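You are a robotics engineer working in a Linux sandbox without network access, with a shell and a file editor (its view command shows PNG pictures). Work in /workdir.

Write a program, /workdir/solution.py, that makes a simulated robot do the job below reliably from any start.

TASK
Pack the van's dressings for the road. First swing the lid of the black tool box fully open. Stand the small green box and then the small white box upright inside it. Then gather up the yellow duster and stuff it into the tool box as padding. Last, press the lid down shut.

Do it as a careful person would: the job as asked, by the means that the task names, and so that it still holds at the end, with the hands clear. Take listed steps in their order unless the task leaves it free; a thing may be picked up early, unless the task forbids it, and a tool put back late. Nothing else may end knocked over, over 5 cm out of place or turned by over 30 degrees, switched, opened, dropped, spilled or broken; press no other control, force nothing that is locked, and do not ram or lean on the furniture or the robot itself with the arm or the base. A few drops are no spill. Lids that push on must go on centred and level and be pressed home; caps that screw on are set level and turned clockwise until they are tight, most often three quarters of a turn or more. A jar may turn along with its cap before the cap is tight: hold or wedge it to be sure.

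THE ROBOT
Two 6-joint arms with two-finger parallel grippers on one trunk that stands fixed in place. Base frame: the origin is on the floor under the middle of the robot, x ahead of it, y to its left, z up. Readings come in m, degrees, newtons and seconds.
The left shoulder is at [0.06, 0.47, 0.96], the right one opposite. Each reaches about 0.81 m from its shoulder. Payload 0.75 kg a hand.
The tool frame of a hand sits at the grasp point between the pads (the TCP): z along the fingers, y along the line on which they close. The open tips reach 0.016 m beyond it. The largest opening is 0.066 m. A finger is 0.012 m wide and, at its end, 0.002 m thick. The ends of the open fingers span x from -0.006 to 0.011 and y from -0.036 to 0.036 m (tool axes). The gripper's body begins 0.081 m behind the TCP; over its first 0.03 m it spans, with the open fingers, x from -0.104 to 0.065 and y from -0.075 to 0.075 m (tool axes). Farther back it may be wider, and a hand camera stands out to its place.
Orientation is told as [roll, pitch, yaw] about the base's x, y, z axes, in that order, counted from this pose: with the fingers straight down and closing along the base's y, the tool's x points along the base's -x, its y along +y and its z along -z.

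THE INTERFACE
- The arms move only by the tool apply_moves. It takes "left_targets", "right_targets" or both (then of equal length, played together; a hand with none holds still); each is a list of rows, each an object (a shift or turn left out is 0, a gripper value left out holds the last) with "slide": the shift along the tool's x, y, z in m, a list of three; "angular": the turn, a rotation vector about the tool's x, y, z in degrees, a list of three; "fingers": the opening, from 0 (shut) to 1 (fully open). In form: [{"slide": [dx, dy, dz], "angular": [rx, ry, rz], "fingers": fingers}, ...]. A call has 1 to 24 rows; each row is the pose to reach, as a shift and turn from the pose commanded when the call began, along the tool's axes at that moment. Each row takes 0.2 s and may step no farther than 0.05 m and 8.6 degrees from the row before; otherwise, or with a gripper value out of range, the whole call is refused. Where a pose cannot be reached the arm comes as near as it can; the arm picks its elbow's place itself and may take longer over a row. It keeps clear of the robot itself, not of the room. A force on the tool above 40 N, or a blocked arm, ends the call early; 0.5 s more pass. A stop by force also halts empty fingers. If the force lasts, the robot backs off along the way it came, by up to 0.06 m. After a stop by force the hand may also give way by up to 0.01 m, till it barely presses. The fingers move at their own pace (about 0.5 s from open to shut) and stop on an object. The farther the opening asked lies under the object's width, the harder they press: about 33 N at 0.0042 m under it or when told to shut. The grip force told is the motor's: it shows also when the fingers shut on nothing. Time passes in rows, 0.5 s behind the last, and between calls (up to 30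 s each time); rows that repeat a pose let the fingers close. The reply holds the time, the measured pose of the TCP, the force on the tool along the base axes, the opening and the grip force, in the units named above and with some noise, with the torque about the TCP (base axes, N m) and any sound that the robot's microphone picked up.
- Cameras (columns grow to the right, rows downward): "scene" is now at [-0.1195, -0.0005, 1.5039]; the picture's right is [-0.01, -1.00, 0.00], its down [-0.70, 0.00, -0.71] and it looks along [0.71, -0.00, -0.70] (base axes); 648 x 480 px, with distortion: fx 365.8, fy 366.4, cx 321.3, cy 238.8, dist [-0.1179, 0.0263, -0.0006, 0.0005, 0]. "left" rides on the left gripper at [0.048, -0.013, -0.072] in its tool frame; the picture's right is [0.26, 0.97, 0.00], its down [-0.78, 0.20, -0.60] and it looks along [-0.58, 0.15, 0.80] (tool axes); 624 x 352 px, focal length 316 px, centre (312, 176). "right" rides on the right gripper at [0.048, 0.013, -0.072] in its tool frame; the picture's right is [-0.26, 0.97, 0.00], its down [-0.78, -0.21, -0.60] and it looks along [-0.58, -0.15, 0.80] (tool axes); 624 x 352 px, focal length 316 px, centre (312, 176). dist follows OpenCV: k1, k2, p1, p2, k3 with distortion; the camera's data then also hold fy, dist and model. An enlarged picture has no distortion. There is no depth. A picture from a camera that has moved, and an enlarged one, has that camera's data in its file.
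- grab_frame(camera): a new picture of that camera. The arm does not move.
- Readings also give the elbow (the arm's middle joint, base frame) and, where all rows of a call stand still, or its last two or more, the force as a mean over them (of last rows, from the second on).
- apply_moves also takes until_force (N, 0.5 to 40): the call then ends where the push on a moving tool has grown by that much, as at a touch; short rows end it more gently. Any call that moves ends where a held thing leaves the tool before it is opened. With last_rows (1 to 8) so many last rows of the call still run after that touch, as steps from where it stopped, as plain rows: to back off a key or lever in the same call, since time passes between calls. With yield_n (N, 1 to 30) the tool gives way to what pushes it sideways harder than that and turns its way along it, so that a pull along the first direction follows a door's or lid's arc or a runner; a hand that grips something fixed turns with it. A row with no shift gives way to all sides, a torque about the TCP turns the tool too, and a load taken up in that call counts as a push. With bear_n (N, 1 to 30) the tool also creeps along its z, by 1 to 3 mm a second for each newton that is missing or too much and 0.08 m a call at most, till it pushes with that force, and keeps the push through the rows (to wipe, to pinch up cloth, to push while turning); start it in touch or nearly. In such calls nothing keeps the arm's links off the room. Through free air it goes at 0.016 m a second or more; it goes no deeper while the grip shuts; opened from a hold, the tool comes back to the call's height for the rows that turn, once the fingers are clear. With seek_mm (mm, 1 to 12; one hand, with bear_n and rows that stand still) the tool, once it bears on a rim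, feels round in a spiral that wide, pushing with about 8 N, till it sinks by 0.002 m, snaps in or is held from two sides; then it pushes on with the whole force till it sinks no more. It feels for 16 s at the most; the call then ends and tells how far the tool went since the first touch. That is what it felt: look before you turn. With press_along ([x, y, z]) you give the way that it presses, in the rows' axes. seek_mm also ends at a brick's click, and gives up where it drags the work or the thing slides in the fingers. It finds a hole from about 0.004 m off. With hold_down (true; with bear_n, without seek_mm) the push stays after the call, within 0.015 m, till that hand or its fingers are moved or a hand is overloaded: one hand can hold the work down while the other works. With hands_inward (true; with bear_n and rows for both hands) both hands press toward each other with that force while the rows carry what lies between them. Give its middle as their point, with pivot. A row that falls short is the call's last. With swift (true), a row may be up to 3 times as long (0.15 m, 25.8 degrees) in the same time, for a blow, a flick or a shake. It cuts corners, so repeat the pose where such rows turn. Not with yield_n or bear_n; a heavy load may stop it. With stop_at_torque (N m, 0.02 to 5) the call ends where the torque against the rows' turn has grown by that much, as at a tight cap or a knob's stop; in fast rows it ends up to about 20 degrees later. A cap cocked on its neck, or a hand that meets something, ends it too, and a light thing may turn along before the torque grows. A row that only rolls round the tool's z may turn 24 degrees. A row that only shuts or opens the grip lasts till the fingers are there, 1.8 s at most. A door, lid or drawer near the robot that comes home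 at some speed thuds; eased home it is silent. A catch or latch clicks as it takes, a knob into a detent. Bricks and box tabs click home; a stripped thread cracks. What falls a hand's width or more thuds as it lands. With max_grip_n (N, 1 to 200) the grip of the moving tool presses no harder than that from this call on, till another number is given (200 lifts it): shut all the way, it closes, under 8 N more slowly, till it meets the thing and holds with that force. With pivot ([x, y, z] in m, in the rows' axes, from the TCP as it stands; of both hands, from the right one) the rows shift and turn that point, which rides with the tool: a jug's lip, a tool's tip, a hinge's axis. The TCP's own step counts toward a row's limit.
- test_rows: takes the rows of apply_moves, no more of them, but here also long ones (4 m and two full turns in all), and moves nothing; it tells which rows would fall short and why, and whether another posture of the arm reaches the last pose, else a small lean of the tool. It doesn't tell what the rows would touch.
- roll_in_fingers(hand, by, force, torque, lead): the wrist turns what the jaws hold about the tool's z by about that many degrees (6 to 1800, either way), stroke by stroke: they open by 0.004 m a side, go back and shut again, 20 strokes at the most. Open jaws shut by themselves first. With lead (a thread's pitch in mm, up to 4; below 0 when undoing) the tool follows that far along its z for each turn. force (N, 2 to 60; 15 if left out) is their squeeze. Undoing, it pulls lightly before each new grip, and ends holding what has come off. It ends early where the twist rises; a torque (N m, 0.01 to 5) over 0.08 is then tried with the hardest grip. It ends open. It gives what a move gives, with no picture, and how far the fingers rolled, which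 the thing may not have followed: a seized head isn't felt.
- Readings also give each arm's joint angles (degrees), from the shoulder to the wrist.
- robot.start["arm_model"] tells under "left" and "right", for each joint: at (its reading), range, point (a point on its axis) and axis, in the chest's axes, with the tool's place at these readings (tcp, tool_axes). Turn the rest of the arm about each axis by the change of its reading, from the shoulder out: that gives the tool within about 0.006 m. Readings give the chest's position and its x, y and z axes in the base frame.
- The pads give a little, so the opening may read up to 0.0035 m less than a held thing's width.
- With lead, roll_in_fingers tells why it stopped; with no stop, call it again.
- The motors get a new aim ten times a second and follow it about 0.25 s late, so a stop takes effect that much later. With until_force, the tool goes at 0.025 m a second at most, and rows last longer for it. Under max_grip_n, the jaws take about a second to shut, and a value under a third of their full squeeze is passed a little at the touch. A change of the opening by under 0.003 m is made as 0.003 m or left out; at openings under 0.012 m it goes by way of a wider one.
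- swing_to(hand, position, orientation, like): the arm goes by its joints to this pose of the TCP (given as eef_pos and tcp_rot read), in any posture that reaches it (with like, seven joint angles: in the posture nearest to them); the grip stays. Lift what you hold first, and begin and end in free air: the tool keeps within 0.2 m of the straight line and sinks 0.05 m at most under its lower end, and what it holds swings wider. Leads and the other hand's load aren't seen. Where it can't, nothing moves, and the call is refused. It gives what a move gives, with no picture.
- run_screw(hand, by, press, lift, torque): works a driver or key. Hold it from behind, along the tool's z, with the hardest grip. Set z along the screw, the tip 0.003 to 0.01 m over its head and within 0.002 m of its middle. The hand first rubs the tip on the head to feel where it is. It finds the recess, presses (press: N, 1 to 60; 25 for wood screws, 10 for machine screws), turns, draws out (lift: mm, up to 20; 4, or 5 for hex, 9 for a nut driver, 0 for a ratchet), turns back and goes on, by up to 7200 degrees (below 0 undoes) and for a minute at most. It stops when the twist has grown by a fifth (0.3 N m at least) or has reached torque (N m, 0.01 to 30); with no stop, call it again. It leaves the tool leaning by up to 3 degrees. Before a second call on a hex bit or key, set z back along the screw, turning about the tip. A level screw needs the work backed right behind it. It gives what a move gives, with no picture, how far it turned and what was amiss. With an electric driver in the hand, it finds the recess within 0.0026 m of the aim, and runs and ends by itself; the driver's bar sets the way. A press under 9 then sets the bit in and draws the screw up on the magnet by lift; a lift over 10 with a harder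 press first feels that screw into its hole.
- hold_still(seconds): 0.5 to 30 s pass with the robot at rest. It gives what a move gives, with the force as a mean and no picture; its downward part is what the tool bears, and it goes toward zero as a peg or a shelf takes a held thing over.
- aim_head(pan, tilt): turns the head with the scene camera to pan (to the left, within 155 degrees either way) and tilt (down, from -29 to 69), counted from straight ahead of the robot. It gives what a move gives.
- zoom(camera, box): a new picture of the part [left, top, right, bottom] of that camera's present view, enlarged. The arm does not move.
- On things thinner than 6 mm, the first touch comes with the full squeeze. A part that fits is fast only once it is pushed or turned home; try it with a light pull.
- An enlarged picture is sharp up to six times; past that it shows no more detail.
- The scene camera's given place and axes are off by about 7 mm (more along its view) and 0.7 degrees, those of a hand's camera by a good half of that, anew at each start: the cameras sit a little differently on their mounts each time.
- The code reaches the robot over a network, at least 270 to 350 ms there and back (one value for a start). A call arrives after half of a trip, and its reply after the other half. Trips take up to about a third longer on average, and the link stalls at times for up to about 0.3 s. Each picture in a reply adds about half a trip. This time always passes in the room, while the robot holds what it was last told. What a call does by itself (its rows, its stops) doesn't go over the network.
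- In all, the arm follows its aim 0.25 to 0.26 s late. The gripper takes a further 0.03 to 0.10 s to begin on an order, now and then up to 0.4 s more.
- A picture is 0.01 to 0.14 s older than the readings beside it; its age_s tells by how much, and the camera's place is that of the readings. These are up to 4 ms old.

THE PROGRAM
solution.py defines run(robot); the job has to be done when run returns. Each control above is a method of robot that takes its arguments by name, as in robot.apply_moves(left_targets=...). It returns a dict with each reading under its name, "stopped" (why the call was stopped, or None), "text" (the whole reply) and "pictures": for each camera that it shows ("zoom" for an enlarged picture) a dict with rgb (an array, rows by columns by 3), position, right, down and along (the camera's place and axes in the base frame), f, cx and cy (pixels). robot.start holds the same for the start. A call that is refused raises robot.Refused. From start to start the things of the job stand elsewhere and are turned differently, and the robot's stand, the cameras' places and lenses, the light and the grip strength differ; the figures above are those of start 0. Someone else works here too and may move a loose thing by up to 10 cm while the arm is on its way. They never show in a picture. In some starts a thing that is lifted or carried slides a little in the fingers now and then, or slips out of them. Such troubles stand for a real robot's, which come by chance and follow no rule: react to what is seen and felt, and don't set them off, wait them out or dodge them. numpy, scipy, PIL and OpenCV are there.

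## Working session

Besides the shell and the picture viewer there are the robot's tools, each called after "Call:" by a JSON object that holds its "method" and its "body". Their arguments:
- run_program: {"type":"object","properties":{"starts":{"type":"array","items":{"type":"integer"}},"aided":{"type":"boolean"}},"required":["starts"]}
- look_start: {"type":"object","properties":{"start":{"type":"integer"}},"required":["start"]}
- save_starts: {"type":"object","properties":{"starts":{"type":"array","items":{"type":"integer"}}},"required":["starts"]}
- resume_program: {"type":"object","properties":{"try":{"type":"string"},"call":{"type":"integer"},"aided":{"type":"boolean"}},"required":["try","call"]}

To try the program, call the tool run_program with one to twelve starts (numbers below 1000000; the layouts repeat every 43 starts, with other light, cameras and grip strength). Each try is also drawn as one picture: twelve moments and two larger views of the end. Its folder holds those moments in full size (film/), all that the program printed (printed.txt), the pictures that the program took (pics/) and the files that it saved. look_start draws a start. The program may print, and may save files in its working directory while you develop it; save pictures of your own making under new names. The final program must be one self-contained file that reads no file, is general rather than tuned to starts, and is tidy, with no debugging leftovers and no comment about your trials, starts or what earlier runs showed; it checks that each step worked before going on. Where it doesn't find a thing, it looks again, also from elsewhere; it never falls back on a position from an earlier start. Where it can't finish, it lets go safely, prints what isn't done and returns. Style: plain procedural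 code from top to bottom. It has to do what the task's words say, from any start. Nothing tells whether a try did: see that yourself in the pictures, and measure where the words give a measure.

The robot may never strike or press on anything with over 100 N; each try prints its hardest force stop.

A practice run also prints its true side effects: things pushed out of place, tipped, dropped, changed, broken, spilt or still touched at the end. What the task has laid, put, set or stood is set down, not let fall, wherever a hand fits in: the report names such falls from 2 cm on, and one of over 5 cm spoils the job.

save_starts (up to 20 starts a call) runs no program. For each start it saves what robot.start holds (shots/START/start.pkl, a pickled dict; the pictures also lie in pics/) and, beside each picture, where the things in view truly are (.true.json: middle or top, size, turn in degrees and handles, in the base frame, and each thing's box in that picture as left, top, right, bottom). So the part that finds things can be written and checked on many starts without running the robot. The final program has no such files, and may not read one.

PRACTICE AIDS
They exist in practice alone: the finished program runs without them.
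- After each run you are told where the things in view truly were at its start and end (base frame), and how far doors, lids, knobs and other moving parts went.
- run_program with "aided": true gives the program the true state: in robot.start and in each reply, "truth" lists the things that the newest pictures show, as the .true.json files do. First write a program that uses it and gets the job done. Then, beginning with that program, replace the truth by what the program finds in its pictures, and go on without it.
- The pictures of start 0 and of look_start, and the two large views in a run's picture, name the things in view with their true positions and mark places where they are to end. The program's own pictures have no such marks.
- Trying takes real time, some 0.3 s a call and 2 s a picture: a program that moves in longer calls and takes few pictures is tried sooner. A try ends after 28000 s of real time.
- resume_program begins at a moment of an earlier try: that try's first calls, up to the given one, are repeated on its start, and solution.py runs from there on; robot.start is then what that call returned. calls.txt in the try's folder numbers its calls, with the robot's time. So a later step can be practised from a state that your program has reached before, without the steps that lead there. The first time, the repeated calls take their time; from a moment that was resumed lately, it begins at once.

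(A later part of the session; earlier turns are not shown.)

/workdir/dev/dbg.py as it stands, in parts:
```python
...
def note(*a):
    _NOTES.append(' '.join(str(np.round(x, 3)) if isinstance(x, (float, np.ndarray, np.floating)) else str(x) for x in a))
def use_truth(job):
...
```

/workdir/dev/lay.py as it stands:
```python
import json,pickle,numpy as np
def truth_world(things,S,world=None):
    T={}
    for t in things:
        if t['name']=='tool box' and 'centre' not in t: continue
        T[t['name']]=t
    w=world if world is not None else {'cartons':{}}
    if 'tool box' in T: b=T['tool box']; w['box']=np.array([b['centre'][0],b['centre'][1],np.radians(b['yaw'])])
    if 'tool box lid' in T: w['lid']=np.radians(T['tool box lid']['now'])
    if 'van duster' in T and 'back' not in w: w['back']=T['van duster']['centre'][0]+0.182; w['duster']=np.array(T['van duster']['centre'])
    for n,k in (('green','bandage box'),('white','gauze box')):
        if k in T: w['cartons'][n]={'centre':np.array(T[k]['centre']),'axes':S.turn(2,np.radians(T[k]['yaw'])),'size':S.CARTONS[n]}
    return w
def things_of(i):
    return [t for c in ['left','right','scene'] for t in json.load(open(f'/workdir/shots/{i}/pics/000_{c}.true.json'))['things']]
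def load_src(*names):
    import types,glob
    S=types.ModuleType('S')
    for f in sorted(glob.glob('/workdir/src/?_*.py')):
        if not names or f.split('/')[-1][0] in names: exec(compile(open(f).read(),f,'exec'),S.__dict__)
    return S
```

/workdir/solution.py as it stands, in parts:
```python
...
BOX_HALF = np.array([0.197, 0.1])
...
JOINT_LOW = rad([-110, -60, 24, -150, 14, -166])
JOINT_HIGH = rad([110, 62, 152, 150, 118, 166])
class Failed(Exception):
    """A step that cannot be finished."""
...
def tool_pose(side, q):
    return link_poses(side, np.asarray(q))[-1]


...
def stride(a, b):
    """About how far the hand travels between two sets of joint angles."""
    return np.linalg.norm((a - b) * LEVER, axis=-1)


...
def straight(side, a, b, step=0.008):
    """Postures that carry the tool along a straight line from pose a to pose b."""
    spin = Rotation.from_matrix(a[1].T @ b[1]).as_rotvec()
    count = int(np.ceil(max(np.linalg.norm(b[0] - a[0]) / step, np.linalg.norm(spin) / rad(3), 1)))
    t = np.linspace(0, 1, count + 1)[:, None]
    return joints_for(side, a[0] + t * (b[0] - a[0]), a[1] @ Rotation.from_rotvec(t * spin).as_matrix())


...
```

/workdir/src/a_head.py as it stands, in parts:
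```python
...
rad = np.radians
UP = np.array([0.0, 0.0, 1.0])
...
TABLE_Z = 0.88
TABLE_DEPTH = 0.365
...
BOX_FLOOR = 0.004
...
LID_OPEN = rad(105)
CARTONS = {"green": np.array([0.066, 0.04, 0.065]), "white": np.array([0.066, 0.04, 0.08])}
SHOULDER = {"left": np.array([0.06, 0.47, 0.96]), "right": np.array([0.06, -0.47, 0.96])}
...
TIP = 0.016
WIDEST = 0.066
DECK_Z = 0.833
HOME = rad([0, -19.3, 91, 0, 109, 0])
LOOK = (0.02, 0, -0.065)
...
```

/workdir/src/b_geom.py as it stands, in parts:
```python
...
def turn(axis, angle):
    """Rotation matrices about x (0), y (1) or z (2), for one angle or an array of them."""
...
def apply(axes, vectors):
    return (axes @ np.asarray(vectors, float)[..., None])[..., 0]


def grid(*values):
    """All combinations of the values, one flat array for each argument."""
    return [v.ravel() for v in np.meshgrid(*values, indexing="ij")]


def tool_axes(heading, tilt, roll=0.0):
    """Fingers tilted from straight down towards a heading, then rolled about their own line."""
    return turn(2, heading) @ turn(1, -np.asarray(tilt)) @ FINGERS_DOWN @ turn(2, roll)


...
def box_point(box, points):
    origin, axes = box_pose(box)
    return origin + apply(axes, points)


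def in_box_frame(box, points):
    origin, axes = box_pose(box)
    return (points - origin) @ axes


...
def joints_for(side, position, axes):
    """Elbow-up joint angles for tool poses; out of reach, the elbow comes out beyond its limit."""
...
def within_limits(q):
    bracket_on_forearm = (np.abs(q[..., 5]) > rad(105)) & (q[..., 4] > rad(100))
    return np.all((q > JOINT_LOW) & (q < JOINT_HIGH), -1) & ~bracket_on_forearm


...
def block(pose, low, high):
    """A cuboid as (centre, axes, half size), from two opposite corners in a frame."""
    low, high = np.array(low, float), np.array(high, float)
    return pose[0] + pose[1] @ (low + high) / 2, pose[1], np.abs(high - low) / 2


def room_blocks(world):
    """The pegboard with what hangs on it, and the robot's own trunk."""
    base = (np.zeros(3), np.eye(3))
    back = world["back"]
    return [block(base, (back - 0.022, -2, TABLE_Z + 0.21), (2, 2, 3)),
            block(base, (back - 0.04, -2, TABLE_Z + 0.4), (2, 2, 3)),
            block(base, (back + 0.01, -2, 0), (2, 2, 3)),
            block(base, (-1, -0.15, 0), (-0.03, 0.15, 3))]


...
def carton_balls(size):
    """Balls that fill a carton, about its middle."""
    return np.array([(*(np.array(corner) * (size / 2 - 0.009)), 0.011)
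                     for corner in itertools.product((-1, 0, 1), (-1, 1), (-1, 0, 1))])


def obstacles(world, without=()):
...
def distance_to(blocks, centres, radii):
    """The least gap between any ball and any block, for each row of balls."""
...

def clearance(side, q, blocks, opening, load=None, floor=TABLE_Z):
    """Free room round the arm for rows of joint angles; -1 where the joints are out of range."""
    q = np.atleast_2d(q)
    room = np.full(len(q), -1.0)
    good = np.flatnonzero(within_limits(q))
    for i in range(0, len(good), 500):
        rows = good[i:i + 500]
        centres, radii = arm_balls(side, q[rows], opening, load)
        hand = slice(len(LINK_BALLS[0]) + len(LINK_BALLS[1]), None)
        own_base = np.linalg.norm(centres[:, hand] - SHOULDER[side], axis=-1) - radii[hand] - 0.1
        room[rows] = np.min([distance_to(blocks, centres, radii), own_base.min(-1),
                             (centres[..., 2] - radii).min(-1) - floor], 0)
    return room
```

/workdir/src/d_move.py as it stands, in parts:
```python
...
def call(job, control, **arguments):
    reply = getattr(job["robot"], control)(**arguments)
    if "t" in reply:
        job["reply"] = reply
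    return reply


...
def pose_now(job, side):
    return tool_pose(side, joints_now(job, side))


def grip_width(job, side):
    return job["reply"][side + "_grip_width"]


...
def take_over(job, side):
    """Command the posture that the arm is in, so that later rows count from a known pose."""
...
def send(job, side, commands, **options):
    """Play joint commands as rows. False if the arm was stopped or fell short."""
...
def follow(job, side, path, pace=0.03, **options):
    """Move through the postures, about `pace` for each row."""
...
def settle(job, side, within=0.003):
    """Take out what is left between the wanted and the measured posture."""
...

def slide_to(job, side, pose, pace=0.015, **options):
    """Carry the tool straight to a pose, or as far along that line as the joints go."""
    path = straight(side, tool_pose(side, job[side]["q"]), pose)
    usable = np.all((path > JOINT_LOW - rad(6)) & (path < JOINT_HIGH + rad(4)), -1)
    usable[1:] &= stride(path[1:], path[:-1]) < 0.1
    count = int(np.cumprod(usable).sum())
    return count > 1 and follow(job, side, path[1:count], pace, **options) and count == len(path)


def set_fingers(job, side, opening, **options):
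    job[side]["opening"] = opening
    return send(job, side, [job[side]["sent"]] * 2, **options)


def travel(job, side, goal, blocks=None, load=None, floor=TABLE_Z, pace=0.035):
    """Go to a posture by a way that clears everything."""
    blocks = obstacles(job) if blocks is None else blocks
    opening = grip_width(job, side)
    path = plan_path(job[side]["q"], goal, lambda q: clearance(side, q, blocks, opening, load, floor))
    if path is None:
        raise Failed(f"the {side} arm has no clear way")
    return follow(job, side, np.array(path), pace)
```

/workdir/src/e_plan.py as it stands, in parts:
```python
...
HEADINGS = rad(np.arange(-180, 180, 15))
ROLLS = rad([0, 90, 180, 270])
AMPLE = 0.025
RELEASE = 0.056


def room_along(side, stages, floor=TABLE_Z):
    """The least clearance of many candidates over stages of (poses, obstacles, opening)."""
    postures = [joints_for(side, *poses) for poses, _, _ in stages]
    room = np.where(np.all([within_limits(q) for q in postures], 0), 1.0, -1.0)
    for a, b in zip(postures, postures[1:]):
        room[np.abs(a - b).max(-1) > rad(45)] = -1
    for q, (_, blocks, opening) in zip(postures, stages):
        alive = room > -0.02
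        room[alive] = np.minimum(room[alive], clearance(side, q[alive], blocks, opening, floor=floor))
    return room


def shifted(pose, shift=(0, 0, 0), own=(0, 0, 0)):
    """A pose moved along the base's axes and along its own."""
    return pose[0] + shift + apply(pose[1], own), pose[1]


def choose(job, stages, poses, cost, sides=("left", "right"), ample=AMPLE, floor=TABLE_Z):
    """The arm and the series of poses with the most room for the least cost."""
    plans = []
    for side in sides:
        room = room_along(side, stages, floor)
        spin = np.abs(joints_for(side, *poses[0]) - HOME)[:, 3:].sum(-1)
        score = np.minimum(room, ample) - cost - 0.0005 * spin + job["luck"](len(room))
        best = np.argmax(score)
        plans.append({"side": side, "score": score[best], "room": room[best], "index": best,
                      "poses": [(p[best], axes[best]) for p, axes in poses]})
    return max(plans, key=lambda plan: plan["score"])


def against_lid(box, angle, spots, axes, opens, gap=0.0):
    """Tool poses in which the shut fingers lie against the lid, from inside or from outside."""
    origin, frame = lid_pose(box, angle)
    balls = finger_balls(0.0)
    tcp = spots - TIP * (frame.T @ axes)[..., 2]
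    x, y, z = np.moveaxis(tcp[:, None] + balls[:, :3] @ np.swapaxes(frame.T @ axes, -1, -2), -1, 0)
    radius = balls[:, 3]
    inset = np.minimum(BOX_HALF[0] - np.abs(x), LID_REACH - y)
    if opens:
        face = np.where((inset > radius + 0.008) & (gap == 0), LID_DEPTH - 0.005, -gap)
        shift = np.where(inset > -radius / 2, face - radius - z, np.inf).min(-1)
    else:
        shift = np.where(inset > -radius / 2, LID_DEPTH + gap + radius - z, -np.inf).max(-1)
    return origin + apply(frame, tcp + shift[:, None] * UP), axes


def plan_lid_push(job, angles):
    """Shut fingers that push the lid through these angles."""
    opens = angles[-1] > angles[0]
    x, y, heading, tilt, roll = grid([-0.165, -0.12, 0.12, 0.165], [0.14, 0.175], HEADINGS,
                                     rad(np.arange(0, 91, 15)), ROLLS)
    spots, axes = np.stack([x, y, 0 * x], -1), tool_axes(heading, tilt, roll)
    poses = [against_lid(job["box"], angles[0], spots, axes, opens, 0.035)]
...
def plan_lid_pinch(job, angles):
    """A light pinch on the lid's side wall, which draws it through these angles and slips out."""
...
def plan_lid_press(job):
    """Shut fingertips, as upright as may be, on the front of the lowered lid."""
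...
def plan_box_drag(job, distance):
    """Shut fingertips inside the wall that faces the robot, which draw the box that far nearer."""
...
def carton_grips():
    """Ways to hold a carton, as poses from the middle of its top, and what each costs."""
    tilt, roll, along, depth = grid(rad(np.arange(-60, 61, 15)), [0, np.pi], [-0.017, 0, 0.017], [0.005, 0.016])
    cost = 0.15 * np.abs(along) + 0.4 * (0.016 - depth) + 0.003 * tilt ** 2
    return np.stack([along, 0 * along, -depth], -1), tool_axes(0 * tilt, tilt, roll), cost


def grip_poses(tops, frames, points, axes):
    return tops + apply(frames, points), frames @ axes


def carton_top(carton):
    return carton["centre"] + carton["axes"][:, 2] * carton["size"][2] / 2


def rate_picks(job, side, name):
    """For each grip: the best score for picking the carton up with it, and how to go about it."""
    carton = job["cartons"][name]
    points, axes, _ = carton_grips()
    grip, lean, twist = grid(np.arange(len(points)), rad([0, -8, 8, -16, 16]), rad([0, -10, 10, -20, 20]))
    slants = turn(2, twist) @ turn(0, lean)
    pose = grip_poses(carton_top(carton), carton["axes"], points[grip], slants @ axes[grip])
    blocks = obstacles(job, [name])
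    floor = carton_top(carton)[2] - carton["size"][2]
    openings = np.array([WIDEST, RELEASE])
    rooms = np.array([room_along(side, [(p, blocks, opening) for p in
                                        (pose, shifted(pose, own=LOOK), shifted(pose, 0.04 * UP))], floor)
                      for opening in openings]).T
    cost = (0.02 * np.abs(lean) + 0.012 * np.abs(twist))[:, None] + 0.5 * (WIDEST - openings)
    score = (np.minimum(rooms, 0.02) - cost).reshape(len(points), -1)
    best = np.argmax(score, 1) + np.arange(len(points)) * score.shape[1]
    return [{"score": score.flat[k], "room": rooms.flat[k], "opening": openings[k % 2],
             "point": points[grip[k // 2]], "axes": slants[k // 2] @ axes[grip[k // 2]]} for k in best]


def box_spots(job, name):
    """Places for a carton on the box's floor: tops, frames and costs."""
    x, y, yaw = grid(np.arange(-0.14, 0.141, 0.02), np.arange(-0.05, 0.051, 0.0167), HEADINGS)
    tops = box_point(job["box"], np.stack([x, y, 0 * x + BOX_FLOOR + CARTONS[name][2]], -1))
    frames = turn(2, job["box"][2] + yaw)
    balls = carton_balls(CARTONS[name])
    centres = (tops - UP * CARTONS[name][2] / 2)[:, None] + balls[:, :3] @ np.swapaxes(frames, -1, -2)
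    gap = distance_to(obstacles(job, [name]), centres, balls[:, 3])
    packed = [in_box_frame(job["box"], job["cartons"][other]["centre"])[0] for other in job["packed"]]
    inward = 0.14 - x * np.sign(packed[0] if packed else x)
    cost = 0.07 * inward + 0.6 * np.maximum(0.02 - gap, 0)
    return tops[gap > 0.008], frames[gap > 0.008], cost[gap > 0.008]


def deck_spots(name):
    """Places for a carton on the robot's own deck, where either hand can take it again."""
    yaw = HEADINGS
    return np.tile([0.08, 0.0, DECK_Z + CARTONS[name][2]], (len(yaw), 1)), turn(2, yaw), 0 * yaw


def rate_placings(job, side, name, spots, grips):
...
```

```bash
cd /workdir; python - <<'E'
p='/workdir/src/b_geom.py'; s=open(p).read()
s=s.replace('''    """The pegboard with what hangs on it, and the robot's own trunk."""''','''    """The table, the pegboard with what hangs on it, and the robot's own trunk."""''')
s=s.replace('''    return [block(base, (back - 0.022''','''    return [block(base, (back - TABLE_DEPTH, -2, 0), (2, 2, TABLE_Z)),
            block(base, (back - 0.022''')
s=s.replace("def clearance(side, q, blocks, opening, load=None, floor=TABLE_Z):","def clearance(side, q, blocks, opening, load=None):").replace(".min(-1) - floor]",".min(-1) - DECK_Z]")
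open(p,'w').write(s)
p='/workdir/src/d_move.py'; s=open(p).read()
s=s.replace("load=None, floor=TABLE_Z, pace","load=None, pace").replace("opening, load, floor))","opening, load))")
open(p,'w').write(s)
p='/workdir/src/e_plan.py'; s=open(p).read()
a=s.index('def room_along'); b=s.index('def against_lid')
s=s[:a]+'''def shifted(pose, shift=(0, 0, 0), own=(0, 0, 0)):
    """A pose moved along the base's axes and along its own."""
    return pose[0] + shift + apply(pose[1], own), pose[1]


def reachable(side, stages):
    """Postures for stages of (poses, obstacles, opening), and which candidates the arm can follow."""
    postures = np.array([joints_for(side, *poses) for poses, _, _ in stages])
    return postures, within_limits(postures).all(0) & (np.abs(np.diff(postures, axis=0)) < rad(45)).all((0, 2))


def room_along(side, stages, postures):
    room = np.ones(postures.shape[1])
    for q, (_, blocks, opening) in zip(postures, stages):
        alive = room > -0.02
        room[alive] = np.minimum(room[alive], clearance(side, q[alive], blocks, opening))
    return room


def choose(job, stages, poses, cost, ample, sides=("left", "right")):
    """The arm and the series of poses with the most room (up to ample) for the least cost."""
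    best = {"score": -1.0, "room": -1.0}
    for side in sides:
        postures, usable = reachable(side, stages)
        total = cost + 0.0005 * np.abs(postures[0] - HOME)[:, 3:].sum(-1)
        total += job["variety"] * job["random"].random(len(total))
        order = np.flatnonzero(usable)[np.argsort(total[usable])]
        for rows in np.split(order, range(400, len(order), 400)):
            if len(rows) == 0 or ample - total[rows[0]] <= best["score"]:
                break
            room = room_along(side, stages, postures[:, rows])
            score = np.minimum(room, ample) - total[rows]
            if score.max() > best["score"]:
                k = rows[np.argmax(score)]
                best = {"side": side, "score": score.max(), "room": room[np.argmax(score)], "index": k,
                        "poses": [(p[k], axes[k]) for p, axes in poses]}
    return best


'''+s[b:]
s=s.replace("AMPLE = 0.025\n","")
a=s.index('def rate_picks')
s=s[:a]+'''def rate_picks(job, side, name):
    """For each grip: the best score for picking the carton up with it, and how to go about it."""
    carton = job["cartons"][name]
    points, axes, grip_cost = carton_grips()
    grip, lean, twist = grid(np.arange(len(points)), rad([0, -8, 8, -16, 16]), rad([0, -10, 10, -20, 20]))
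    slanted = turn(2, twist) @ turn(0, lean) @ axes[grip]
    pose = grip_poses(carton_top(carton), carton["axes"], points[grip], slanted)
    openings = np.array([WIDEST, RELEASE])
    rooms = np.full((len(grip), 2), -1.0)
    for k, opening in enumerate(openings):
        stages = [(p, obstacles(job, [name]), opening)
                  for p in (shifted(pose, own=LOOK), pose, shifted(pose, 0.04 * UP))]
        postures, usable = reachable(side, stages)
        rooms[usable, k] = room_along(side, stages, postures[:, usable])
    cost = (grip_cost[grip] + 0.02 * np.abs(lean) + 0.012 * np.abs(twist))[:, None] + 0.5 * (WIDEST - openings)
    score = (np.minimum(rooms, 0.02) - cost).reshape(len(points), -1)
    best = np.argmax(score, 1) + np.arange(len(points)) * score.shape[1]
    return [{"side": side, "score": score.flat[k], "room": rooms.flat[k], "opening": openings[k % 2],
             "point": points[grip[k // 2]], "axes": slanted[k // 2], "held": axes[grip[k // 2]]} for k in best]


def box_spots(job, name):
    """Places for a carton on the box's floor, towards the chosen end: tops, frames and costs."""
    x, y, yaw = grid(np.linspace(-0.063, 0.147, 11), np.linspace(-0.051, 0.051, 7), HEADINGS)
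    tops = box_point(job["box"], np.stack([job["end"] * x, y, 0 * x + BOX_FLOOR + CARTONS[name][2]], -1))
    frames = turn(2, job["box"][2] + yaw)
    balls = carton_balls(CARTONS[name])
    centres = (tops - UP * (CARTONS[name][2] / 2 - 0.03))[:, None] + balls[:, :3] @ np.swapaxes(frames, -1, -2)
    gap = distance_to(obstacles(job, [name]), centres, balls[:, 3])
    cost = 0.07 * (0.147 - x) + 0.6 * np.maximum(0.02 - gap, 0)
    return tops[gap > 0.008], frames[gap > 0.008], cost[gap > 0.008]


def deck_spots(name, side, grip):
    """Places on the robot's own deck from which this arm can take a carton with this grip."""
    y, yaw = grid([-0.1, 0.0, 0.1], HEADINGS)
    tops, frames = np.stack([0.07 + 0 * y, y, 0 * y + DECK_Z + CARTONS[name][2]], -1), turn(2, yaw)
    pose = grip_poses(tops, frames, grip["point"], grip["held"])
    stages = [(shifted(pose, own=LOOK), [], WIDEST), (pose, [], WIDEST), (shifted(pose, 0.04 * UP), [], WIDEST)]
    postures, usable = reachable(side, stages)
    cost = 0.03 * ~usable + 0.002 * np.abs(postures[1] - HOME)[:, 3:].sum(-1)
    return tops, frames, cost - cost.min()


def plan_placing(job, side, name, spots, picks):
    """The best of these picks together with a spot to stand the carton on."""
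    tops, frames, cost = spots
    pick, spot = grid(np.arange(len(picks)), np.arange(len(tops)))
    points, axes, scores = (np.array([p[key] for p in picks])[pick] for key in ("point", "held", "score"))
    pose = grip_poses(tops[spot], frames[spot], points, axes)
    poses = [shifted(pose, h * UP) for h in (0.1, 0.05, 0)]
    plan = choose(job, [(p, obstacles(job, [name]), RELEASE) for p in poses], poses, cost[spot] - scores, 0.02, [side])
    if "index" in plan:
        k = plan["index"]
        plan.update(pick=picks[pick[k]], carton={"centre": tops[spot[k]] - UP * CARTONS[name][2] / 2,
                                                 "axes": frames[spot[k]], "size": CARTONS[name]})
    return plan


def plan_transfer(job, name):
    """How to get a carton into the box: straight, or by way of the deck for a new grip."""
    spots = box_spots(job, name)
    free = [{"score": -cost, "point": point, "held": axes} for point, axes, cost in zip(*carton_grips())]
    final = max((plan_placing(job, side, name, spots, free) for side in SHOULDER), key=lambda p: p["score"])
    plans = []
    for side in SHOULDER:
        picks = [pick for pick in rate_picks(job, side, name) if pick["room"] > 0]
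        if not picks or "pick" not in final:
            continue
        plan = plan_placing(job, side, name, spots, picks)
        plans.append({**plan, "ends": plan.get("carton")})
        if job["cartons"][name]["centre"][2] > TABLE_Z:
            plan = plan_placing(job, side, name, deck_spots(name, final["side"], final["pick"]), picks)
            plans.append({**plan, "ends": final["carton"], "score": plan["score"] + final["score"] - 0.028})
    return max(plans, key=lambda plan: plan["score"], default={"score": -1.0, "room": -1.0})


def plan_duster_lift(job, point):
    """An upright pinch near a point of the duster, and a lift till the cloth hangs free."""
    dx, dy, yaw, tilt = grid([-0.02, 0, 0.02], [-0.02, 0, 0.02, 0.04], HEADINGS, rad([0, 15, 30, 45]))
    plans = []
    for side, shoulder in SHOULDER.items():
        waist = np.arctan2(*(point - shoulder)[1::-1])
        tips = point + np.stack([dx, dy, 0 * dx], -1)
        poses = [(tips + (TIP + h) * UP, tool_axes(waist + 0 * yaw, t * tilt, yaw))
                 for h, t in ((0.05, 0), (0, 0), (0.1, 0.2), (0.18, 0.6), (0.26, 1))]
        stages = [(pose, obstacles(job), opening) for pose, opening in zip(poses, (WIDEST, None, 0.0, 0.0, 0.0))]
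        cost = 0.2 * np.hypot(dx, dy) + 0.004 * np.abs(np.sin(yaw)) + 0.002 * tilt
        plans.append(choose(job, stages, poses, cost, 0.02, [side]))
    return plans


def plan_duster_drop(job, side):
    """A way straight down into the free part of the box, deep enough to draw the cloth in."""
    x, low, heading, more, last, roll = grid(np.linspace(-0.1, 0.1, 6), [0.05, 0.08, 0.11], HEADINGS,
                                             rad([0, 20, 40, 60]), rad([0, 15, 30, 45, 60]), ROLLS)
    foot = box_point(job["box"], np.stack([x, 0 * x, 0 * x], -1))
    poses = [(foot + (low + t * (0.35 - low))[:, None] * UP, tool_axes(heading, last + t * t * more, roll))
             for t in (1, 0.75, 0.5, 0.25, 0)]
    stages = [(pose, obstacles(job), 0.0) for pose in poses[:3]] + [(pose, obstacles(job), 0.04) for pose in poses[3:]]
    crowding = sum(np.maximum(0.13 - np.linalg.norm((foot - c["centre"])[:, :2], axis=-1), 0)
                   for c in job["cartons"].values())
    return choose(job, stages, poses, 0.15 * crowding + 0.15 * low + 0.002 * more, 0.02, [side])


def choose_end(job):
    """The end of the open box at which the cartons best stand, with the duster beside them."""
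    scores = {}
    for end in (-1, 1):
        world = {**job, "end": end, "cartons": dict(job["cartons"])}
        scores[end] = 0
        for name in job["cartons"]:
            plan = plan_transfer(world, name)
            scores[end] += plan["score"]
            world["cartons"][name] = plan.get("ends") or world["cartons"][name]
        scores[end] += 0.5 * max(plan_duster_drop(world, "left")["score"], -0.02)
    return max(scores, key=scores.get)
'''
open(p,'w').write(s)
E
cat > dev/f3.py <<'E'
from lay import *
import time,sys
S=load_src('a','b','c','e'); globals().update({k:v for k,v in S.__dict__.items() if k[0]!='_'})
def t(p):
    z=p[1][:,2]; return 't%2d'%np.degrees(np.arccos(-z[2]))
for i in [int(a) for a in sys.argv[1:]] or range(43):
    w=truth_world(things_of(i),S); w['variety']=0; w['random']=np.random.default_rng(0); t0=time.time()
    if i in (11,30): w['box'][0]-=.04
    w['lid']=LID_OPEN
    w['end']=choose_end(w); t1=time.time()
    line='%2d %4d e%2d'%(i,np.degrees(w['box'][2]),w['end'])
    for name in ('green','white'):
        line+=' |'
        for k in range(3):
            p=plan_transfer(w,name); w['cartons'][name]=p['carton']
            line+=' %s pk%2d pl%2d %s'%(p['side'][0],p['pick']['room']*1000,p['room']*1000,t(p['poses'][0]))
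            if p['carton']['centre'][2]>TABLE_Z: break
        line+=' x%4d'%(in_box_frame(w['box'],p['carton']['centre'])[0]*1000*w['end'])
    p=plan_duster_lift(w,w['duster'])[0]; line+=' | lift %2d'%(p['room']*1000)
    for side in SHOULDER:
        p=plan_duster_drop(w,side); c=in_box_frame(w['box'],p['poses'][-1][0])*1000
        line+=' %s %3d(%2d) x%4d z%3d %s'%(side[0],p['score']*1000,p['room']*1000,c[0]*w['end'],c[2],t(p['poses'][-1]))
    print(line,'%.0f %.0f'%(t1-t0,time.time()-t1),flush=True)
E
cd dev; export OMP_NUM_THREADS=1; (python f3.py $(seq 0 21) > o1.txt &  python f3.py $(seq 22 42) > o2.txt; wait); cat o1.txt o2.txt
```

```text
 0   50 e-1 | r pk32 pl20 t14 x 126 | r pk47 pl21 t14 x  41 | lift 22 l -17( 2) x-100 z109 t59 r  -3(30) x -60 z109 t45 7 3
 1  104 e-1 | r pk17 pl 8 t29 x 105 | r pk33 pl22 t 0 l pk22 pl20 t29 x   0 | lift 42 l   6(22) x-100 z 50 t 0 r -22(20) x 100 z109 t45 5 4
 2   96 e-1 | r pk11 pl14 t29 x  62 | r pk48 pl15 t14 x 125 | lift 21 l   6(20) x -99 z 79 t14 r -14(19) x  20 z109 t45 5 3
 3   90 e-1 | r pk18 pl20 t29 x  63 | r pk48 pl15 t14 x 125 | lift 24 l   4(22) x -60 z 79 t29 r -13(11) x -19 z109 t59 5 3
 4   55 e-1 | r pk32 pl20 t14 x  83 | r pk48 pl19 t29 x  21 | lift 21 l -17( 2) x-100 z109 t59 r  -5(30) x -59 z109 t45 9 4
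 5   88 e-1 | r pk19 pl18 t14 x 104 | r pk48 pl18 t29 x  20 | lift 21 l   3(20) x-100 z 79 t14 r -16(18) x -19 z109 t45 6 4
 6 -177 e 1 | r pk15 pl20 t59 l pk21 pl20 t14 x 125 | r pk41 pl22 t 0 l pk22 pl20 t14 x  42 | lift 20 l   5(27) x -99 z 79 t29 r -24(21) x  99 z109 t45 6 8
 7  -90 e 1 | r pk19 pl23 t14 x 125 | r pk47 pl20 t 0 x  63 | lift 47 l  10(21) x-100 z 50 t 0 r   6(20) x -60 z 79 t29 4 2
 8   78 e-1 | r pk20 pl 9 t29 x 104 | r pk60 pl14 t45 x  20 | lift 42 l   0(21) x -99 z109 t45 r -19(15) x -19 z109 t59 8 4
 9   89 e-1 | r pk32 pl20 t14 x  83 | r pk35 pl22 t 0 l pk22 pl20 t29 x -41 | lift 21 l  -8(20) x -99 z109 t29 r -14(24) x 100 z109 t14 6 5
10   78 e-1 | r pk18 pl19 t14 x  63 | r pk47 pl 3 t 0 x 125 | lift 20 l   1(21) x -99 z109 t45 r  -1(18) x -59 z109 t59 13 7
11  -93 e 1 | r pk15 pl29 t29 x 104 | r pk48 pl20 t29 x  41 | lift 22 l  11(22) x -99 z 50 t 0 r   0(22) x -99 z109 t45 4 2
12  -90 e 1 | r pk32 pl20 t14 x 104 | r pk32 pl20 t29 x  20 | lift 21 l   9(21) x-100 z 50 t 0 r  -4(14) x-100 z109 t59 4 2
13  107 e 1 | r pk32 pl22 t 0 l pk22 pl23 t 0 x 105 | r pk47 pl22 t 0 l pk22 pl20 t29 x  20 | lift 43 l  -6(25) x -60 z109 t45 r   0(24) x-100 z109 t45 7 6
14   92 e-1 | r pk32 pl20 t14 x  84 | r pk47 pl22 t 0 l pk22 pl20 t29 x -21 | lift 21 l  -1(24) x-100 z 79 t14 r -15(24) x 100 z109 t14 5 5
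15  111 e-1 | r pk22 pl22 t14 l pk22 pl20 t29 x  20 | r pk35 pl 9 t29 x 104 | lift 24 l  10(20) x-100 z 50 t 0 r -30(12) x 100 z109 t45 7 7
16  -89 e 1 | r pk24 pl20 t29 x  63 | r pk48 pl15 t14 x 126 | lift 21 l  10(23) x-100 z 50 t 0 r  -1(23) x -60 z109 t59 5 3
17   92 e-1 | r pk25 pl17 t14 x 125 | r pk48 pl18 t29 x  41 | lift 43 l   4(26) x-100 z 79 t14 r -23( 5) x -19 z109 t59 5 3
18  -91 e 1 | r pk32 pl20 t14 x 104 | r pk48 pl20 t29 x  20 | lift 21 l  10(20) x-100 z 50 t 0 r  -6(20) x -60 z109 t45 3 2
19  -90 e 1 | r pk23 pl22 t 0 x 125 | r pk38 pl20 t29 x  20 | lift 21 l  10(21) x-100 z 50 t 0 r   0(15) x-100 z 79 t45 3 2
20  -83 e 1 | r pk32 pl20 t29 x  62 | r pk47 pl22 t 0 l pk22 pl20 t29 x 125 | lift 20 l  11(24) x -99 z 50 t 0 r  -4(17) x -59 z109 t59 4 4
21   88 e 1 | r pk33 pl15 t45 x   0 | r pk47 pl22 t 0 l pk22 pl21 t14 x 125 | lift 42 l -17(20) x  59 z109 t45 r   0(22) x-100 z 79 t14 7 4
22  179 e 1 | r pk23 pl22 t 0 l pk22 pl22 t 0 x 126 | r pk47 pl22 t 0 l pk22 pl28 t14 x  20 | lift 23 l   4(20) x-100 z 79 t29 r -22(24) x 100 z109 t45 6 7
23  -90 e-1 | r pk17 pl22 t14 l pk22 pl20 t14 x 125 | r pk47 pl22 t 0 l pk22 pl21 t14 x  41 | lift 41 l   5(20) x-100 z 79 t29 r   1(20) x-100 z109 t29 5 4
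24   77 e-1 | r pk 5 pl20 t14 x  83 | r pk60 pl14 t45 x  20 | lift 21 l   1(21) x-100 z109 t45 r  -5(21) x -60 z109 t45 11 6
25  148 e 1 | r pk32 pl31 t 0 l pk11 pl22 t 0 x 125 | r pk27 pl22 t14 l pk17 pl30 t 0 x  20 | lift 21 l   4(23) x-100 z 79 t29 r -32(-21) x-100 z 50 t59 6 6
26    0 e-1 | r pk30 pl20 t14 x 104 | r pk48 pl20 t29 x  20 | lift 19 l -21(19) x 100 z109 t45 r   0(15) x-100 z 79 t45 6 3
27   75 e-1 | r pk32 pl19 t29 x  83 | r pk50 pl12 t45 x   0 | lift 42 l  -3(19) x-100 z109 t45 r -19(26) x 100 z109 t29 9 4
28  -90 e 1 | r pk11 pl25 t29 x  83 | r pk49 pl16 t45 x -21 | lift 20 l   5(21) x-100 z 50 t 0 r -12(20) x 100 z109 t29 4 3
29  -90 e 1 | r pk43 pl17 t14 x 125 | r pk49 pl19 t45 x   0 | lift 42 l   7(21) x-100 z 50 t 0 r -15(11) x -60 z109 t59 4 3
30  -94 e 1 | r pk21 pl20 t14 x 125 | r pk47 pl21 t14 x  41 | lift 22 l  11(23) x-100 z 50 t 0 r   1(24) x -60 z 79 t29 4 2
31  127 e 1 | r pk13 pl16 t29 l pk14 pl20 t14 x 125 | r pk47 pl22 t 0 l pk15 pl20 t29 x  41 | lift 24 l   0(31) x-100 z109 t45 r -16( 2) x-100 z109 t59 10 11
32  -95 e 1 | r pk23 pl20 t14 x 104 | r pk48 pl20 t29 x  20 | lift 21 l   9(23) x-100 z 50 t 0 r  -6(25) x -60 z109 t45 4 2
33   -9 e-1 | r pk32 pl22 t 0 l pk22 pl22 t 0 x 125 | r pk47 pl22 t 0 l pk22 pl20 t29 x  20 | lift 41 l  -6(27) x -60 z109 t45 r -20( 6) x -60 z109 t59 5 5
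34   86 e-1 | r pk21 pl19 t29 x  41 | r pk48 pl15 t14 x 125 | lift 41 l   1(19) x-100 z109 t29 r -16(20) x  20 z109 t45 5 3
35  172 e 1 | r pk19 pl34 t45 l pk27 pl20 t14 x 104 | r pk22 pl22 t29 l pk22 pl20 t29 x  20 | lift 42 l  -5(23) x -60 z109 t45 r -24(23) x 100 z109 t45 5 6
36 -179 e 1 | r pk19 pl22 t29 l pk19 pl20 t29 x 125 | r pk29 pl13 t45 x  63 | lift 22 l   4(20) x -60 z 79 t29 r -24( 8) x  20 z109 t59 13 13
37 -103 e 1 | r pk32 pl19 t 0 x 105 | r pk48 pl20 t29 x  41 | lift 21 l  10(24) x-100 z 50 t 0 r   0(20) x-100 z109 t59 4 2
38  -96 e 1 | r pk32 pl20 t29 x  62 | r pk48 pl15 t14 x 125 | lift 20 l  11(23) x -99 z 50 t 0 r  -4(16) x -60 z109 t59 4 3
39   81 e-1 | r pk32 pl18 t14 x 105 | r pk48 pl17 t29 x  20 | lift 21 l   0(23) x-100 z109 t45 r -14(16) x -19 z109 t59 6 3
40   92 e-1 | r pk30 pl12 t45 x  63 | r pk48 pl 9 t29 x 125 | lift 20 l   4(22) x -60 z 79 t29 r -23(20) x  60 z109 t45 8 4
41 -179 e 1 | r pk27 pl13 t14 x 104 | r pk47 pl22 t 0 l pk22 pl20 t29 x   0 | lift 21 l  -2(26) x-100 z109 t45 r -21(20) x 100 z109 t45 5 4
42  -90 e-1 | r pk20 pl22 t14 l pk22 pl20 t14 x 125 | r pk49 pl19 t45 x  20 | lift 20 l   5(20) x-100 z 79 t29 r   9(21) x-100 z 50 t 0 4 3
```

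```bash
cd /workdir; python - <<'E'
p='/workdir/src/e_plan.py'; s=open(p).read()
s=s.replace('''def choose(job,''','''def worth(room, ample):
    return np.minimum(room, ample) + np.minimum(room - 0.012, 0)


def choose(job,''')
s=s.replace("score = np.minimum(room, ample) - total[rows]","score = worth(room, ample) - total[rows]")
s=s.replace("score = (np.minimum(rooms, 0.02) - cost)","score = (worth(rooms, 0.02) - cost)")
a=s.index('def plan_duster_lift'); b=s.index('def plan_duster_drop')
s=s[:a]+'''def plan_duster_lift(job, side, point):
    """An upright pinch near a point of the duster, and a lift till the cloth hangs free."""
    dx, dy, yaw, tilt = grid([-0.02, 0, 0.02], [-0.02, 0, 0.02, 0.04], HEADINGS, rad([0, 15, 30, 45]))
    waist = np.arctan2(*(point - SHOULDER[side])[1::-1])
    tips = point + np.stack([dx, dy, 0 * dx], -1)
    poses = [(tips + (TIP + h) * UP, tool_axes(waist + 0 * yaw, t * tilt, yaw))
             for h, t in ((0.06, 0), (0, 0), (0.1, 0.2), (0.18, 0.6), (0.26, 1))]
    stages = [(pose, obstacles(job), opening) for pose, opening in zip(poses, (WIDEST, None, 0.0, 0.0, 0.0))]
    cost = 0.2 * np.hypot(dx, dy) + 0.004 * np.abs(np.sin(yaw)) + 0.002 * tilt
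    return choose(job, stages, poses, cost, 0.02, [side])


'''+s[b:]
open(p,'w').write(s)
E
cat > src/g_steps.py <<'E'


# ---------------------------------------------------------------- the steps

def attempts(job, count, what):
    """Count the tries at a step; later ones choose their poses with more variety."""
    for attempt in range(count):
        job["variety"] = 0.003 * attempt
        yield attempt
    raise Failed(what)


def park(job, side):
    if stride(job[side]["q"], HOME) > 0.01 and not travel(job, side, HOME):
        travel(job, side, HOME)


def approach(job, plan, opening, **options):
    """Bring the plan's arm to its first pose, with the other arm out of the way."""
    if plan["room"] < 0:
        return False
    side = plan["side"]
    park(job, "left" if side == "right" else "right")
    if abs(opening - job[side]["opening"]) > 0.002:
        set_fingers(job, side, opening)
    return travel(job, side, joints_for(side, *plan["poses"][0]), **options) and settle(job, side)


def slide_through(job, side, poses, pace=0.012, **options):
    """Carry the tool from pose to pose on straight lines, without a halt."""
    poses = [tool_pose(side, job[side]["q"])] + list(poses)
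    path = np.vstack([straight(side, a, b) for a, b in zip(poses, poses[1:])])
    usable = np.all((path > JOINT_LOW - rad(6)) & (path < JOINT_HIGH + rad(4)), -1)
    usable[1:] &= stride(path[1:], path[:-1]) < 0.1
    count = int(np.cumprod(usable).sum())
    return count > 1 and follow(job, side, path[1:count], pace, **options) and count == len(path)


def open_lid(job):
    for attempt in attempts(job, 5, "the lid is not fully open"):
        if job["lid"] > rad(102):
            return
        if job["lid"] < rad(85):
            plan = plan_lid_push(job, np.linspace(job["lid"], rad(86 + 3 * attempt), 3))
            if approach(job, plan, 0.0):
                slide_through(job, plan["side"], plan["poses"][1:], 0.008)
                slide_through(job, plan["side"], plan["poses"][::-1])
                job["lid"] = LID_OPEN
        else:
            distance = min(0.2 * (LID_OPEN - job["lid"]) + 0.005, job["box"][0] - job["box_stood"][0] + 0.04)
            if distance < 0.004:
                return
            plan = plan_box_drag(job, distance)
            if approach(job, plan, 0.0):
                slide_through(job, plan["side"], plan["poses"][1:], 0.008)
                back = shifted(plan["poses"][-1], (0.035, 0, 0))
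                slide_through(job, plan["side"], [back, shifted(back, 0.06 * UP)])
                job["box"][0] -= distance
        for side in SHOULDER:
            park(job, side)
        see_box(job)


def holds_carton(job, side):
    return 0.033 < grip_width(job, side) < 0.047


def pick_pose(carton, pick):
    return grip_poses(carton_top(carton), carton["axes"], pick["point"], pick["axes"])


def take_carton(job, name, pick):
    """Look at the carton from close by, grip it and lift it a little."""
    side = pick["side"]
    pose = pick_pose(job["cartons"][name], pick)
    if not approach(job, {**pick, "poses": [shifted(pose, own=LOOK)]}, pick["opening"]):
        return False
    planned = pose
    if not see_carton(job, name, side):
        return False
    pose = pick_pose(job["cartons"][name], pick)
    if np.linalg.norm(pose[0] - planned[0]) > 0.02 or Rotation.from_matrix(pose[1].T @ planned[1]).magnitude() > rad(15):
        return False
    if slide_through(job, side, [shifted(pose, own=(0, 0, -0.04))]) and settle(job, side) \
            and slide_through(job, side, [pose], 0.008) and settle(job, side):
        set_fingers(job, side, 0.0, max_grip_n=12)
        if holds_carton(job, side) and slide_through(job, side, [shifted(pose, 0.04 * UP)]):
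            return holds_carton(job, side)
    set_fingers(job, side, pick["opening"])
    slide_through(job, side, [shifted(pose, own=(0, 0, -0.06))])
    return False


def stand_carton(job, name, plan):
    """Carry the held carton to its place, set it down by feel, let go and rise."""
    side, pick = plan["side"], plan["pick"]
    balls = carton_balls(CARTONS[name])
    balls[:, :3] = (balls[:, :3] - UP * CARTONS[name][2] / 2 - pick["point"]) @ pick["held"]
    load = {"balls": balls, "hangs": False}
    pose = plan["poses"][-1]
    if not (approach(job, plan, 0.0, blocks=obstacles(job, [name]), load=load, pace=0.025)
            and slide_through(job, side, [shifted(pose, 0.035 * UP)]) and settle(job, side)
            and slide_through(job, side, [shifted(pose, 0.014 * UP)])):
        return False
    for _ in range(3):
        slide_through(job, side, [shifted(pose, -0.012 * UP)], 0.005, until_force=6)
        if pose_now(job, side)[0][2] < pose[0][2] + 0.008:
            break
    set_fingers(job, side, RELEASE)
    job["cartons"][name] = plan["carton"]
    slide_through(job, side, plan["poses"][1::-1])
    return True


def pack_carton(job, name):
    for _ in attempts(job, 8, f"the {name} box does not stand in the tool box"):
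        find_carton(job, name)
        plan = plan_transfer(job, name)
        if plan["room"] < 0 or not take_carton(job, name, plan["pick"]) or not stand_carton(job, name, plan):
            continue
        if see_carton(job, name, plan["side"]) and stands_in_box(job, name):
            return


def stands_in_box(job, name):
    return np.all(np.abs(in_box_frame(job["box"], job["cartons"][name]["centre"])[:2]) < BOX_HALF)


CLOTH = {"balls": np.array([(0, 0, -0.06, 0.035), (0, 0, -0.12, 0.04), (0, 0, -0.18, 0.035)]), "hangs": True}


def holds_cloth(job, side):
    return grip_width(job, side) > 0.0008


def take_duster(job, side, point, force):
    """Press the open fingertips on the cloth, pinch up a fold and lift it till it hangs."""
    plan = plan_duster_lift(job, side, point)
    if not approach(job, plan, WIDEST):
        return False
    above, touch = plan["poses"][:2]
    slide_through(job, side, [shifted(touch, 0.008 * UP)])
    if point[2] > TABLE_Z - 0.01:
        send(job, side, [job[side]["sent"]] * 10, bear_n=force)
        job[side]["opening"] = 0.0
        send(job, side, [job[side]["sent"]] * 7, bear_n=force, max_grip_n=200)
        take_over(job, side)
    else:
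        set_fingers(job, side, 0.0, max_grip_n=200)
    if holds_cloth(job, side):
        return slide_through(job, side, plan["poses"][2:], 0.02) and holds_cloth(job, side)
    slide_through(job, side, [above])
    return False


def lower_duster(job, plan):
    side = plan["side"]
    if not approach(job, plan, 0.0, load=CLOTH, pace=0.025) or not holds_cloth(job, side):
        return False
    call(job, "hold_still", seconds=1)
    slide_through(job, side, plan["poses"][1:], 0.012)
    set_fingers(job, side, 0.04)
    slide_through(job, side, plan["poses"][-2:0:-1], 0.015)
    return True


def pack_duster(job):
    for attempt in attempts(job, 6, "the duster is not in the tool box"):
        for side in SHOULDER:
            park(job, side)
        see_box(job)
        point = find_duster(job)
        if point is None:
            return
        if take_duster(job, "left", point, 16 + 4 * attempt):
            plan = plan_duster_drop(job, "left")
            lower_duster(job, plan)
            call(job, "grab_frame", camera="left")


def lower_lid(job):
    """Bring the lid past its balance, so that it sinks on to the catch."""
    angles = np.linspace(job["lid"], rad(50), 4)
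    push = plan_lid_push(job, angles)
    pinch = plan_lid_pinch(job, angles)
    if push["room"] >= min(pinch["room"], 0.018):
        if approach(job, push, 0.0):
            slide_through(job, push["side"], push["poses"][1:], 0.01)
            job["lid"] = 0.0
    elif approach(job, pinch, RELEASE):
        side, poses = pinch["side"], pinch["poses"]
        slide_through(job, side, poses[1:2])
        settle(job, side)
        set_fingers(job, side, 0.0, max_grip_n=6)
        slide_through(job, side, poses[2:-1], 0.008)
        set_fingers(job, side, 0.03)
        slide_through(job, side, poses[-1:], 0.01)
        job["lid"] = 0.0


def press_lid(job):
    plan = plan_lid_press(job)
    if not approach(job, plan, 0.0):
        return False
    side, (above, touch) = plan["side"], plan["poses"]
    slide_through(job, side, [shifted(touch, 0.005 * UP)])
    for depth in np.arange(0.004, 0.05, 0.004):
        if not slide_through(job, side, [shifted(touch, -depth * UP)], 0.005) or "click" in job["reply"]["text"]:
            break
    latched = "click" in job["reply"]["text"]
    slide_through(job, side, [above])
    return latched


def shut_lid(job):
    for _ in attempts(job, 6, "the lid is not pressed shut"):
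        for side in SHOULDER:
            park(job, side)
        see_box(job)
        if job["lid"] > rad(30):
            lower_lid(job)
        elif press_lid(job) or job["lid"] < rad(0.5):
            return


def run(robot):
    job = {"robot": robot, "reply": robot.start, "left": {"opening": WIDEST}, "right": {"opening": WIDEST},
           "cartons": {}, "variety": 0.0, "random": np.random.default_rng(0)}
    try:
        for side in SHOULDER:
            take_over(job, side)
        survey(job)
        open_lid(job)
        job["end"] = choose_end(job)
        for name in CARTONS:
            pack_carton(job, name)
        pack_duster(job)
        shut_lid(job)
    except Failed as failure:
        print("Not done:", failure)
    for side in SHOULDER:
        park(job, side)
    see_box(job)
E
cat > dev/aided.py <<'E'

# ---- aided stand-ins for perception
def project(c, P):
    d = np.asarray(P, float) - c['position']; z = d @ c['along']; x = d @ c['right'] / z; y = d @ c['down'] / z
    if 'dist' in c:
        k1, k2, p1, p2, k3 = c['dist']; r2 = x * x + y * y; g = 1 + k1 * r2 + k2 * r2 * r2
        x, y = x * g, y * g
    return np.stack([c['cx'] + c['f'] * x, c['cy'] + c.get('fy', c['f']) * y], -1)
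def zoom_on(job, P, half):
    u, v = project(job['view'], P)
    return call(job, 'zoom', camera='scene', box=[int(max(u - half * 1.35, 0)), int(max(v - half, 0)), int(min(u + half * 1.35, 648)), int(min(v + half, 480))])['pictures']['zoom']
def survey(job):
    call(job, 'aim_head', pan=0, tilt=68); call(job, 'grab_frame', camera='scene')
    call(job, 'aim_head', pan=0, tilt=50)
    job['view'] = call(job, 'grab_frame', camera='scene')['pictures']['scene']
    job['truth'] = job['truth'] + [t for t in job['robot'].start['truth'] if t['name'] not in [u['name'] for u in job['truth']]]
    use_truth(job); job['box_stood'] = job['box'].copy()
    see_box(job)
def see_box(job):
    zoom_on(job, box_point(job['box'], [0, 0, .13]), 125)
    c = job['cartons']; job['cartons'] = {}; use_truth(job); job['cartons'] = c
def truth_carton(job, name):
    k = {'green': 'bandage box', 'white': 'gauze box'}[name]
    for t in job['truth']:
        if t['name'] == k:
            if t['tilt'] > 20: raise Failed('tipped ' + name)
            old = job['cartons'].get(name); yaw = rad(t['yaw'])
            if old is not None and turn(2, yaw)[:, 0] @ old['axes'][:, 0] < 0: yaw += np.pi
            job['cartons'][name] = {'centre': np.array(t['centre']), 'axes': turn(2, yaw), 'size': CARTONS[name]}
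            return True
    return False
def see_carton(job, name, side):
    call(job, 'grab_frame', camera=side); return truth_carton(job, name) or True
def find_carton(job, name):
    zoom_on(job, job['cartons'][name]['centre'], 70); truth_carton(job, name)
def find_duster(job):
    job['view'] = call(job, 'grab_frame', camera='scene')['pictures']['scene']
    T = [t for t in job['truth'] if t['name'] == 'van duster']
    if not T: return None
    note(T[0])
    c = np.array(T[0]['centre'])
    if np.all(np.abs(in_box_frame(job['box'], c)[:2]) < BOX_HALF): return None
    return np.array([c[0], c[1], TABLE_Z])
def _wrap(name):
    f = globals()[name]
    def g(job, *a, **k):
        t = time.process_time(); r = f(job, *a, **k)
        if isinstance(r, dict): note(name, *[x for x in a if isinstance(x, str)], r.get('side'), 'room', r['room'], 'pick', r.get('pick', {}).get('room'), 'cpu %.1f' % (time.process_time() - t))
        elif not (name == 'travel' and r): note(name, '->', r)
        return r
    globals()[name] = g
for _n in 'plan_lid_push plan_lid_pinch plan_lid_press plan_box_drag plan_duster_lift choose_end take_carton stand_carton take_duster lower_duster press_lid travel'.split(): _wrap(_n)
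_take = take_carton
def take_carton(job, name, pick):
    note('TAKE', name, pick['side'], 'room', pick['room']); return _take(job, name, pick)
_stand = stand_carton
def stand_carton(job, name, plan):
    note('STAND', name, 'room', plan['room'], plan['carton']['centre']); return _stand(job, name, plan)
E
python - <<'E'
p='/workdir/src/d_move.py'; s=open(p).read()
a=s.index('def slide_to'); b=s.index('def set_fingers')
g=open('/workdir/src/g_steps.py').read()
c=g.index('def slide_through'); d=g.index('def open_lid')
s=s[:a]+g[c:d]+s[b:]; g=g[:c]+g[d:]
open(p,'w').write(s); open('/workdir/src/g_steps.py','w').write(g)
E
cat > dev/mk.sh <<'E'
#!/bin/bash
cd /workdir; cat src/[a-e]_*.py src/g_*.py dev/dbg.py dev/aided.py "$@" > solution.py
E
dev/mk.sh; python -c "import solution"
```

```text
(no output)
```

Call:
{"method": "run_program", "body": {"starts": [19,2], "aided": true}}

```text
start 19: the program ran to its end; ended at 278 s after 108 calls; force stops 0; side effects: tool box was pushed out of place; picture: runs/012_start19/film.png
truly, at the start (base frame, m): tool box lid middle [0.455, 0.06, 1.12], turned to 68.0 degrees (shut 0.0, open 105.0); bandage box middle [0.38, -0.278, 0.912], turned -121.0 degrees; tool box top [0.35, 0.06, 0.884], turned -90.0 degrees; gauze box middle [0.278, -0.309, 0.92], turned 27.0 degrees; van duster middle [0.423, 0.4, 0.881], its own corners [[0.234, 0.496, 0.882], [0.246, 0.294, 0.881], [0.604, 0.31, 0.881], [0.593, 0.512, 0.881]], 100% lying open; tool box middle [0.35, 0.06, 0.941], turned -90.0 degrees; torch middle [0.37, 0.6, 0.902], turned -70.0 degrees; loading list board middle [0.591, 0.45, 1.242], turned -90.0 degrees; gate key middle [0.591, -0.355, 1.25], turned -90.0 degrees; daily check board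 middle [0.591, 0.65, 1.242], turned -90.0 degrees; kiosk key middle [0.591, -0.28, 1.25], turned -90.0 degrees; cleaning list board middle [0.591, 0.25, 1.242], turned -90.0 degrees; ramp key middle [0.591, -0.205, 1.25], turned -90.0 degrees
truly, at the end (base frame, m): tool box lid middle [0.326, 0.21, 1.047], turned to -0.0 degrees (shut 0.0, open 105.0); bandage box middle [0.434, 0.097, 0.916], turned 132.0 degrees; gauze box middle [0.387, 0.184, 0.924], turned 101.0 degrees; van duster middle [0.258, 0.279, 0.902], its own corners [[0.215, 0.314, 0.887], [0.262, 0.274, 0.888], [0.296, 0.214, 0.888], [0.269, 0.362, 0.886]], 29% lying open; tool box middle [0.327, 0.211, 0.941], turned -49.0 degrees; torch middle [0.37, 0.6, 0.902], turned -70.0 degrees; loading list board middle [0.591, 0.45, 1.242], turned -90.0 degrees; gate key middle [0.591, -0.355, 1.25], turned -90.0 degrees; kiosk key middle [0.591, -0.28, 1.25], turned -90.0 degrees; daily check board middle [0.591, 0.65, 1.242], turned -90.0 degrees; cleaning list board middle [0.59, 0.249, 1.242], turned -73.0 degrees; ramp key middle [0.591, -0.205, 1.25], turned -90.0 degrees
truly, parts that move: tool box lid turns from 0 (shut) to 105 (open) degrees: 68 at the start, -0 to 105 on the way, -0 at the end

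start 2: the program ran to its end; ended at 235 s after 98 calls; force stops 1, the hardest at 40 N; side effects: none; picture: runs/012_start2/film.png
truly, at the start (base frame, m): tool box lid middle [0.36, 0.029, 1.12], turned to 68.0 degrees (shut 0.0, open 105.0); bandage box middle [0.345, -0.209, 0.912], turned -14.0 degrees; gauze box middle [0.435, -0.362, 0.92], turned -110.0 degrees; van duster middle [0.473, 0.4, 0.881], its own corners [[0.284, 0.496, 0.882], [0.296, 0.294, 0.881], [0.654, 0.31, 0.881], [0.643, 0.512, 0.881]], 100% lying open; tool box middle [0.465, 0.041, 0.941], turned 96.0 degrees; torch middle [0.42, 0.6, 0.902], turned -70.0 degrees; loading list board middle [0.641, 0.45, 1.242], turned -90.0 degrees; gate key middle [0.641, -0.355, 1.25], turned -90.0 degrees; daily check board middle [0.641, 0.65, 1.242], turned -90.0 degrees; kiosk key middle [0.641, -0.28, 1.25], turned -90.0 degrees; cleaning list board middle [0.641, 0.25, 1.242], turned -90.0 degrees; ramp key middle [0.641, -0.205, 1.25], turned -90.0 degrees
truly, at the end (base frame, m): tool box lid middle [0.466, 0.041, 1.047], turned to -0.0 degrees (shut 0.0, open 105.0); van duster middle [0.438, 0.134, 0.902], its own corners [[0.392, 0.124, 0.885], [0.497, 0.105, 0.885], [0.455, 0.2, 0.888], [0.48, 0.117, 0.885]], 25% lying open; tool box middle [0.464, 0.041, 0.941], turned 97.0 degrees; torch middle [0.42, 0.6, 0.902], turned -70.0 degrees; loading list board middle [0.641, 0.45, 1.242], turned -90.0 degrees; gate key middle [0.641, -0.355, 1.25], turned -90.0 degrees; daily check board middle [0.641, 0.65, 1.242], turned -90.0 degrees; kiosk key middle [0.641, -0.28, 1.25], turned -90.0 degrees; cleaning list board middle [0.641, 0.25, 1.242], turned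 -90.0 degrees; ramp key middle [0.641, -0.205, 1.25], turned -90.0 degrees
truly, parts that move: tool box lid turns from 0 (shut) to 105 (open) degrees: 68 at the start, -0 to 105 on the way, -0 at the end
```

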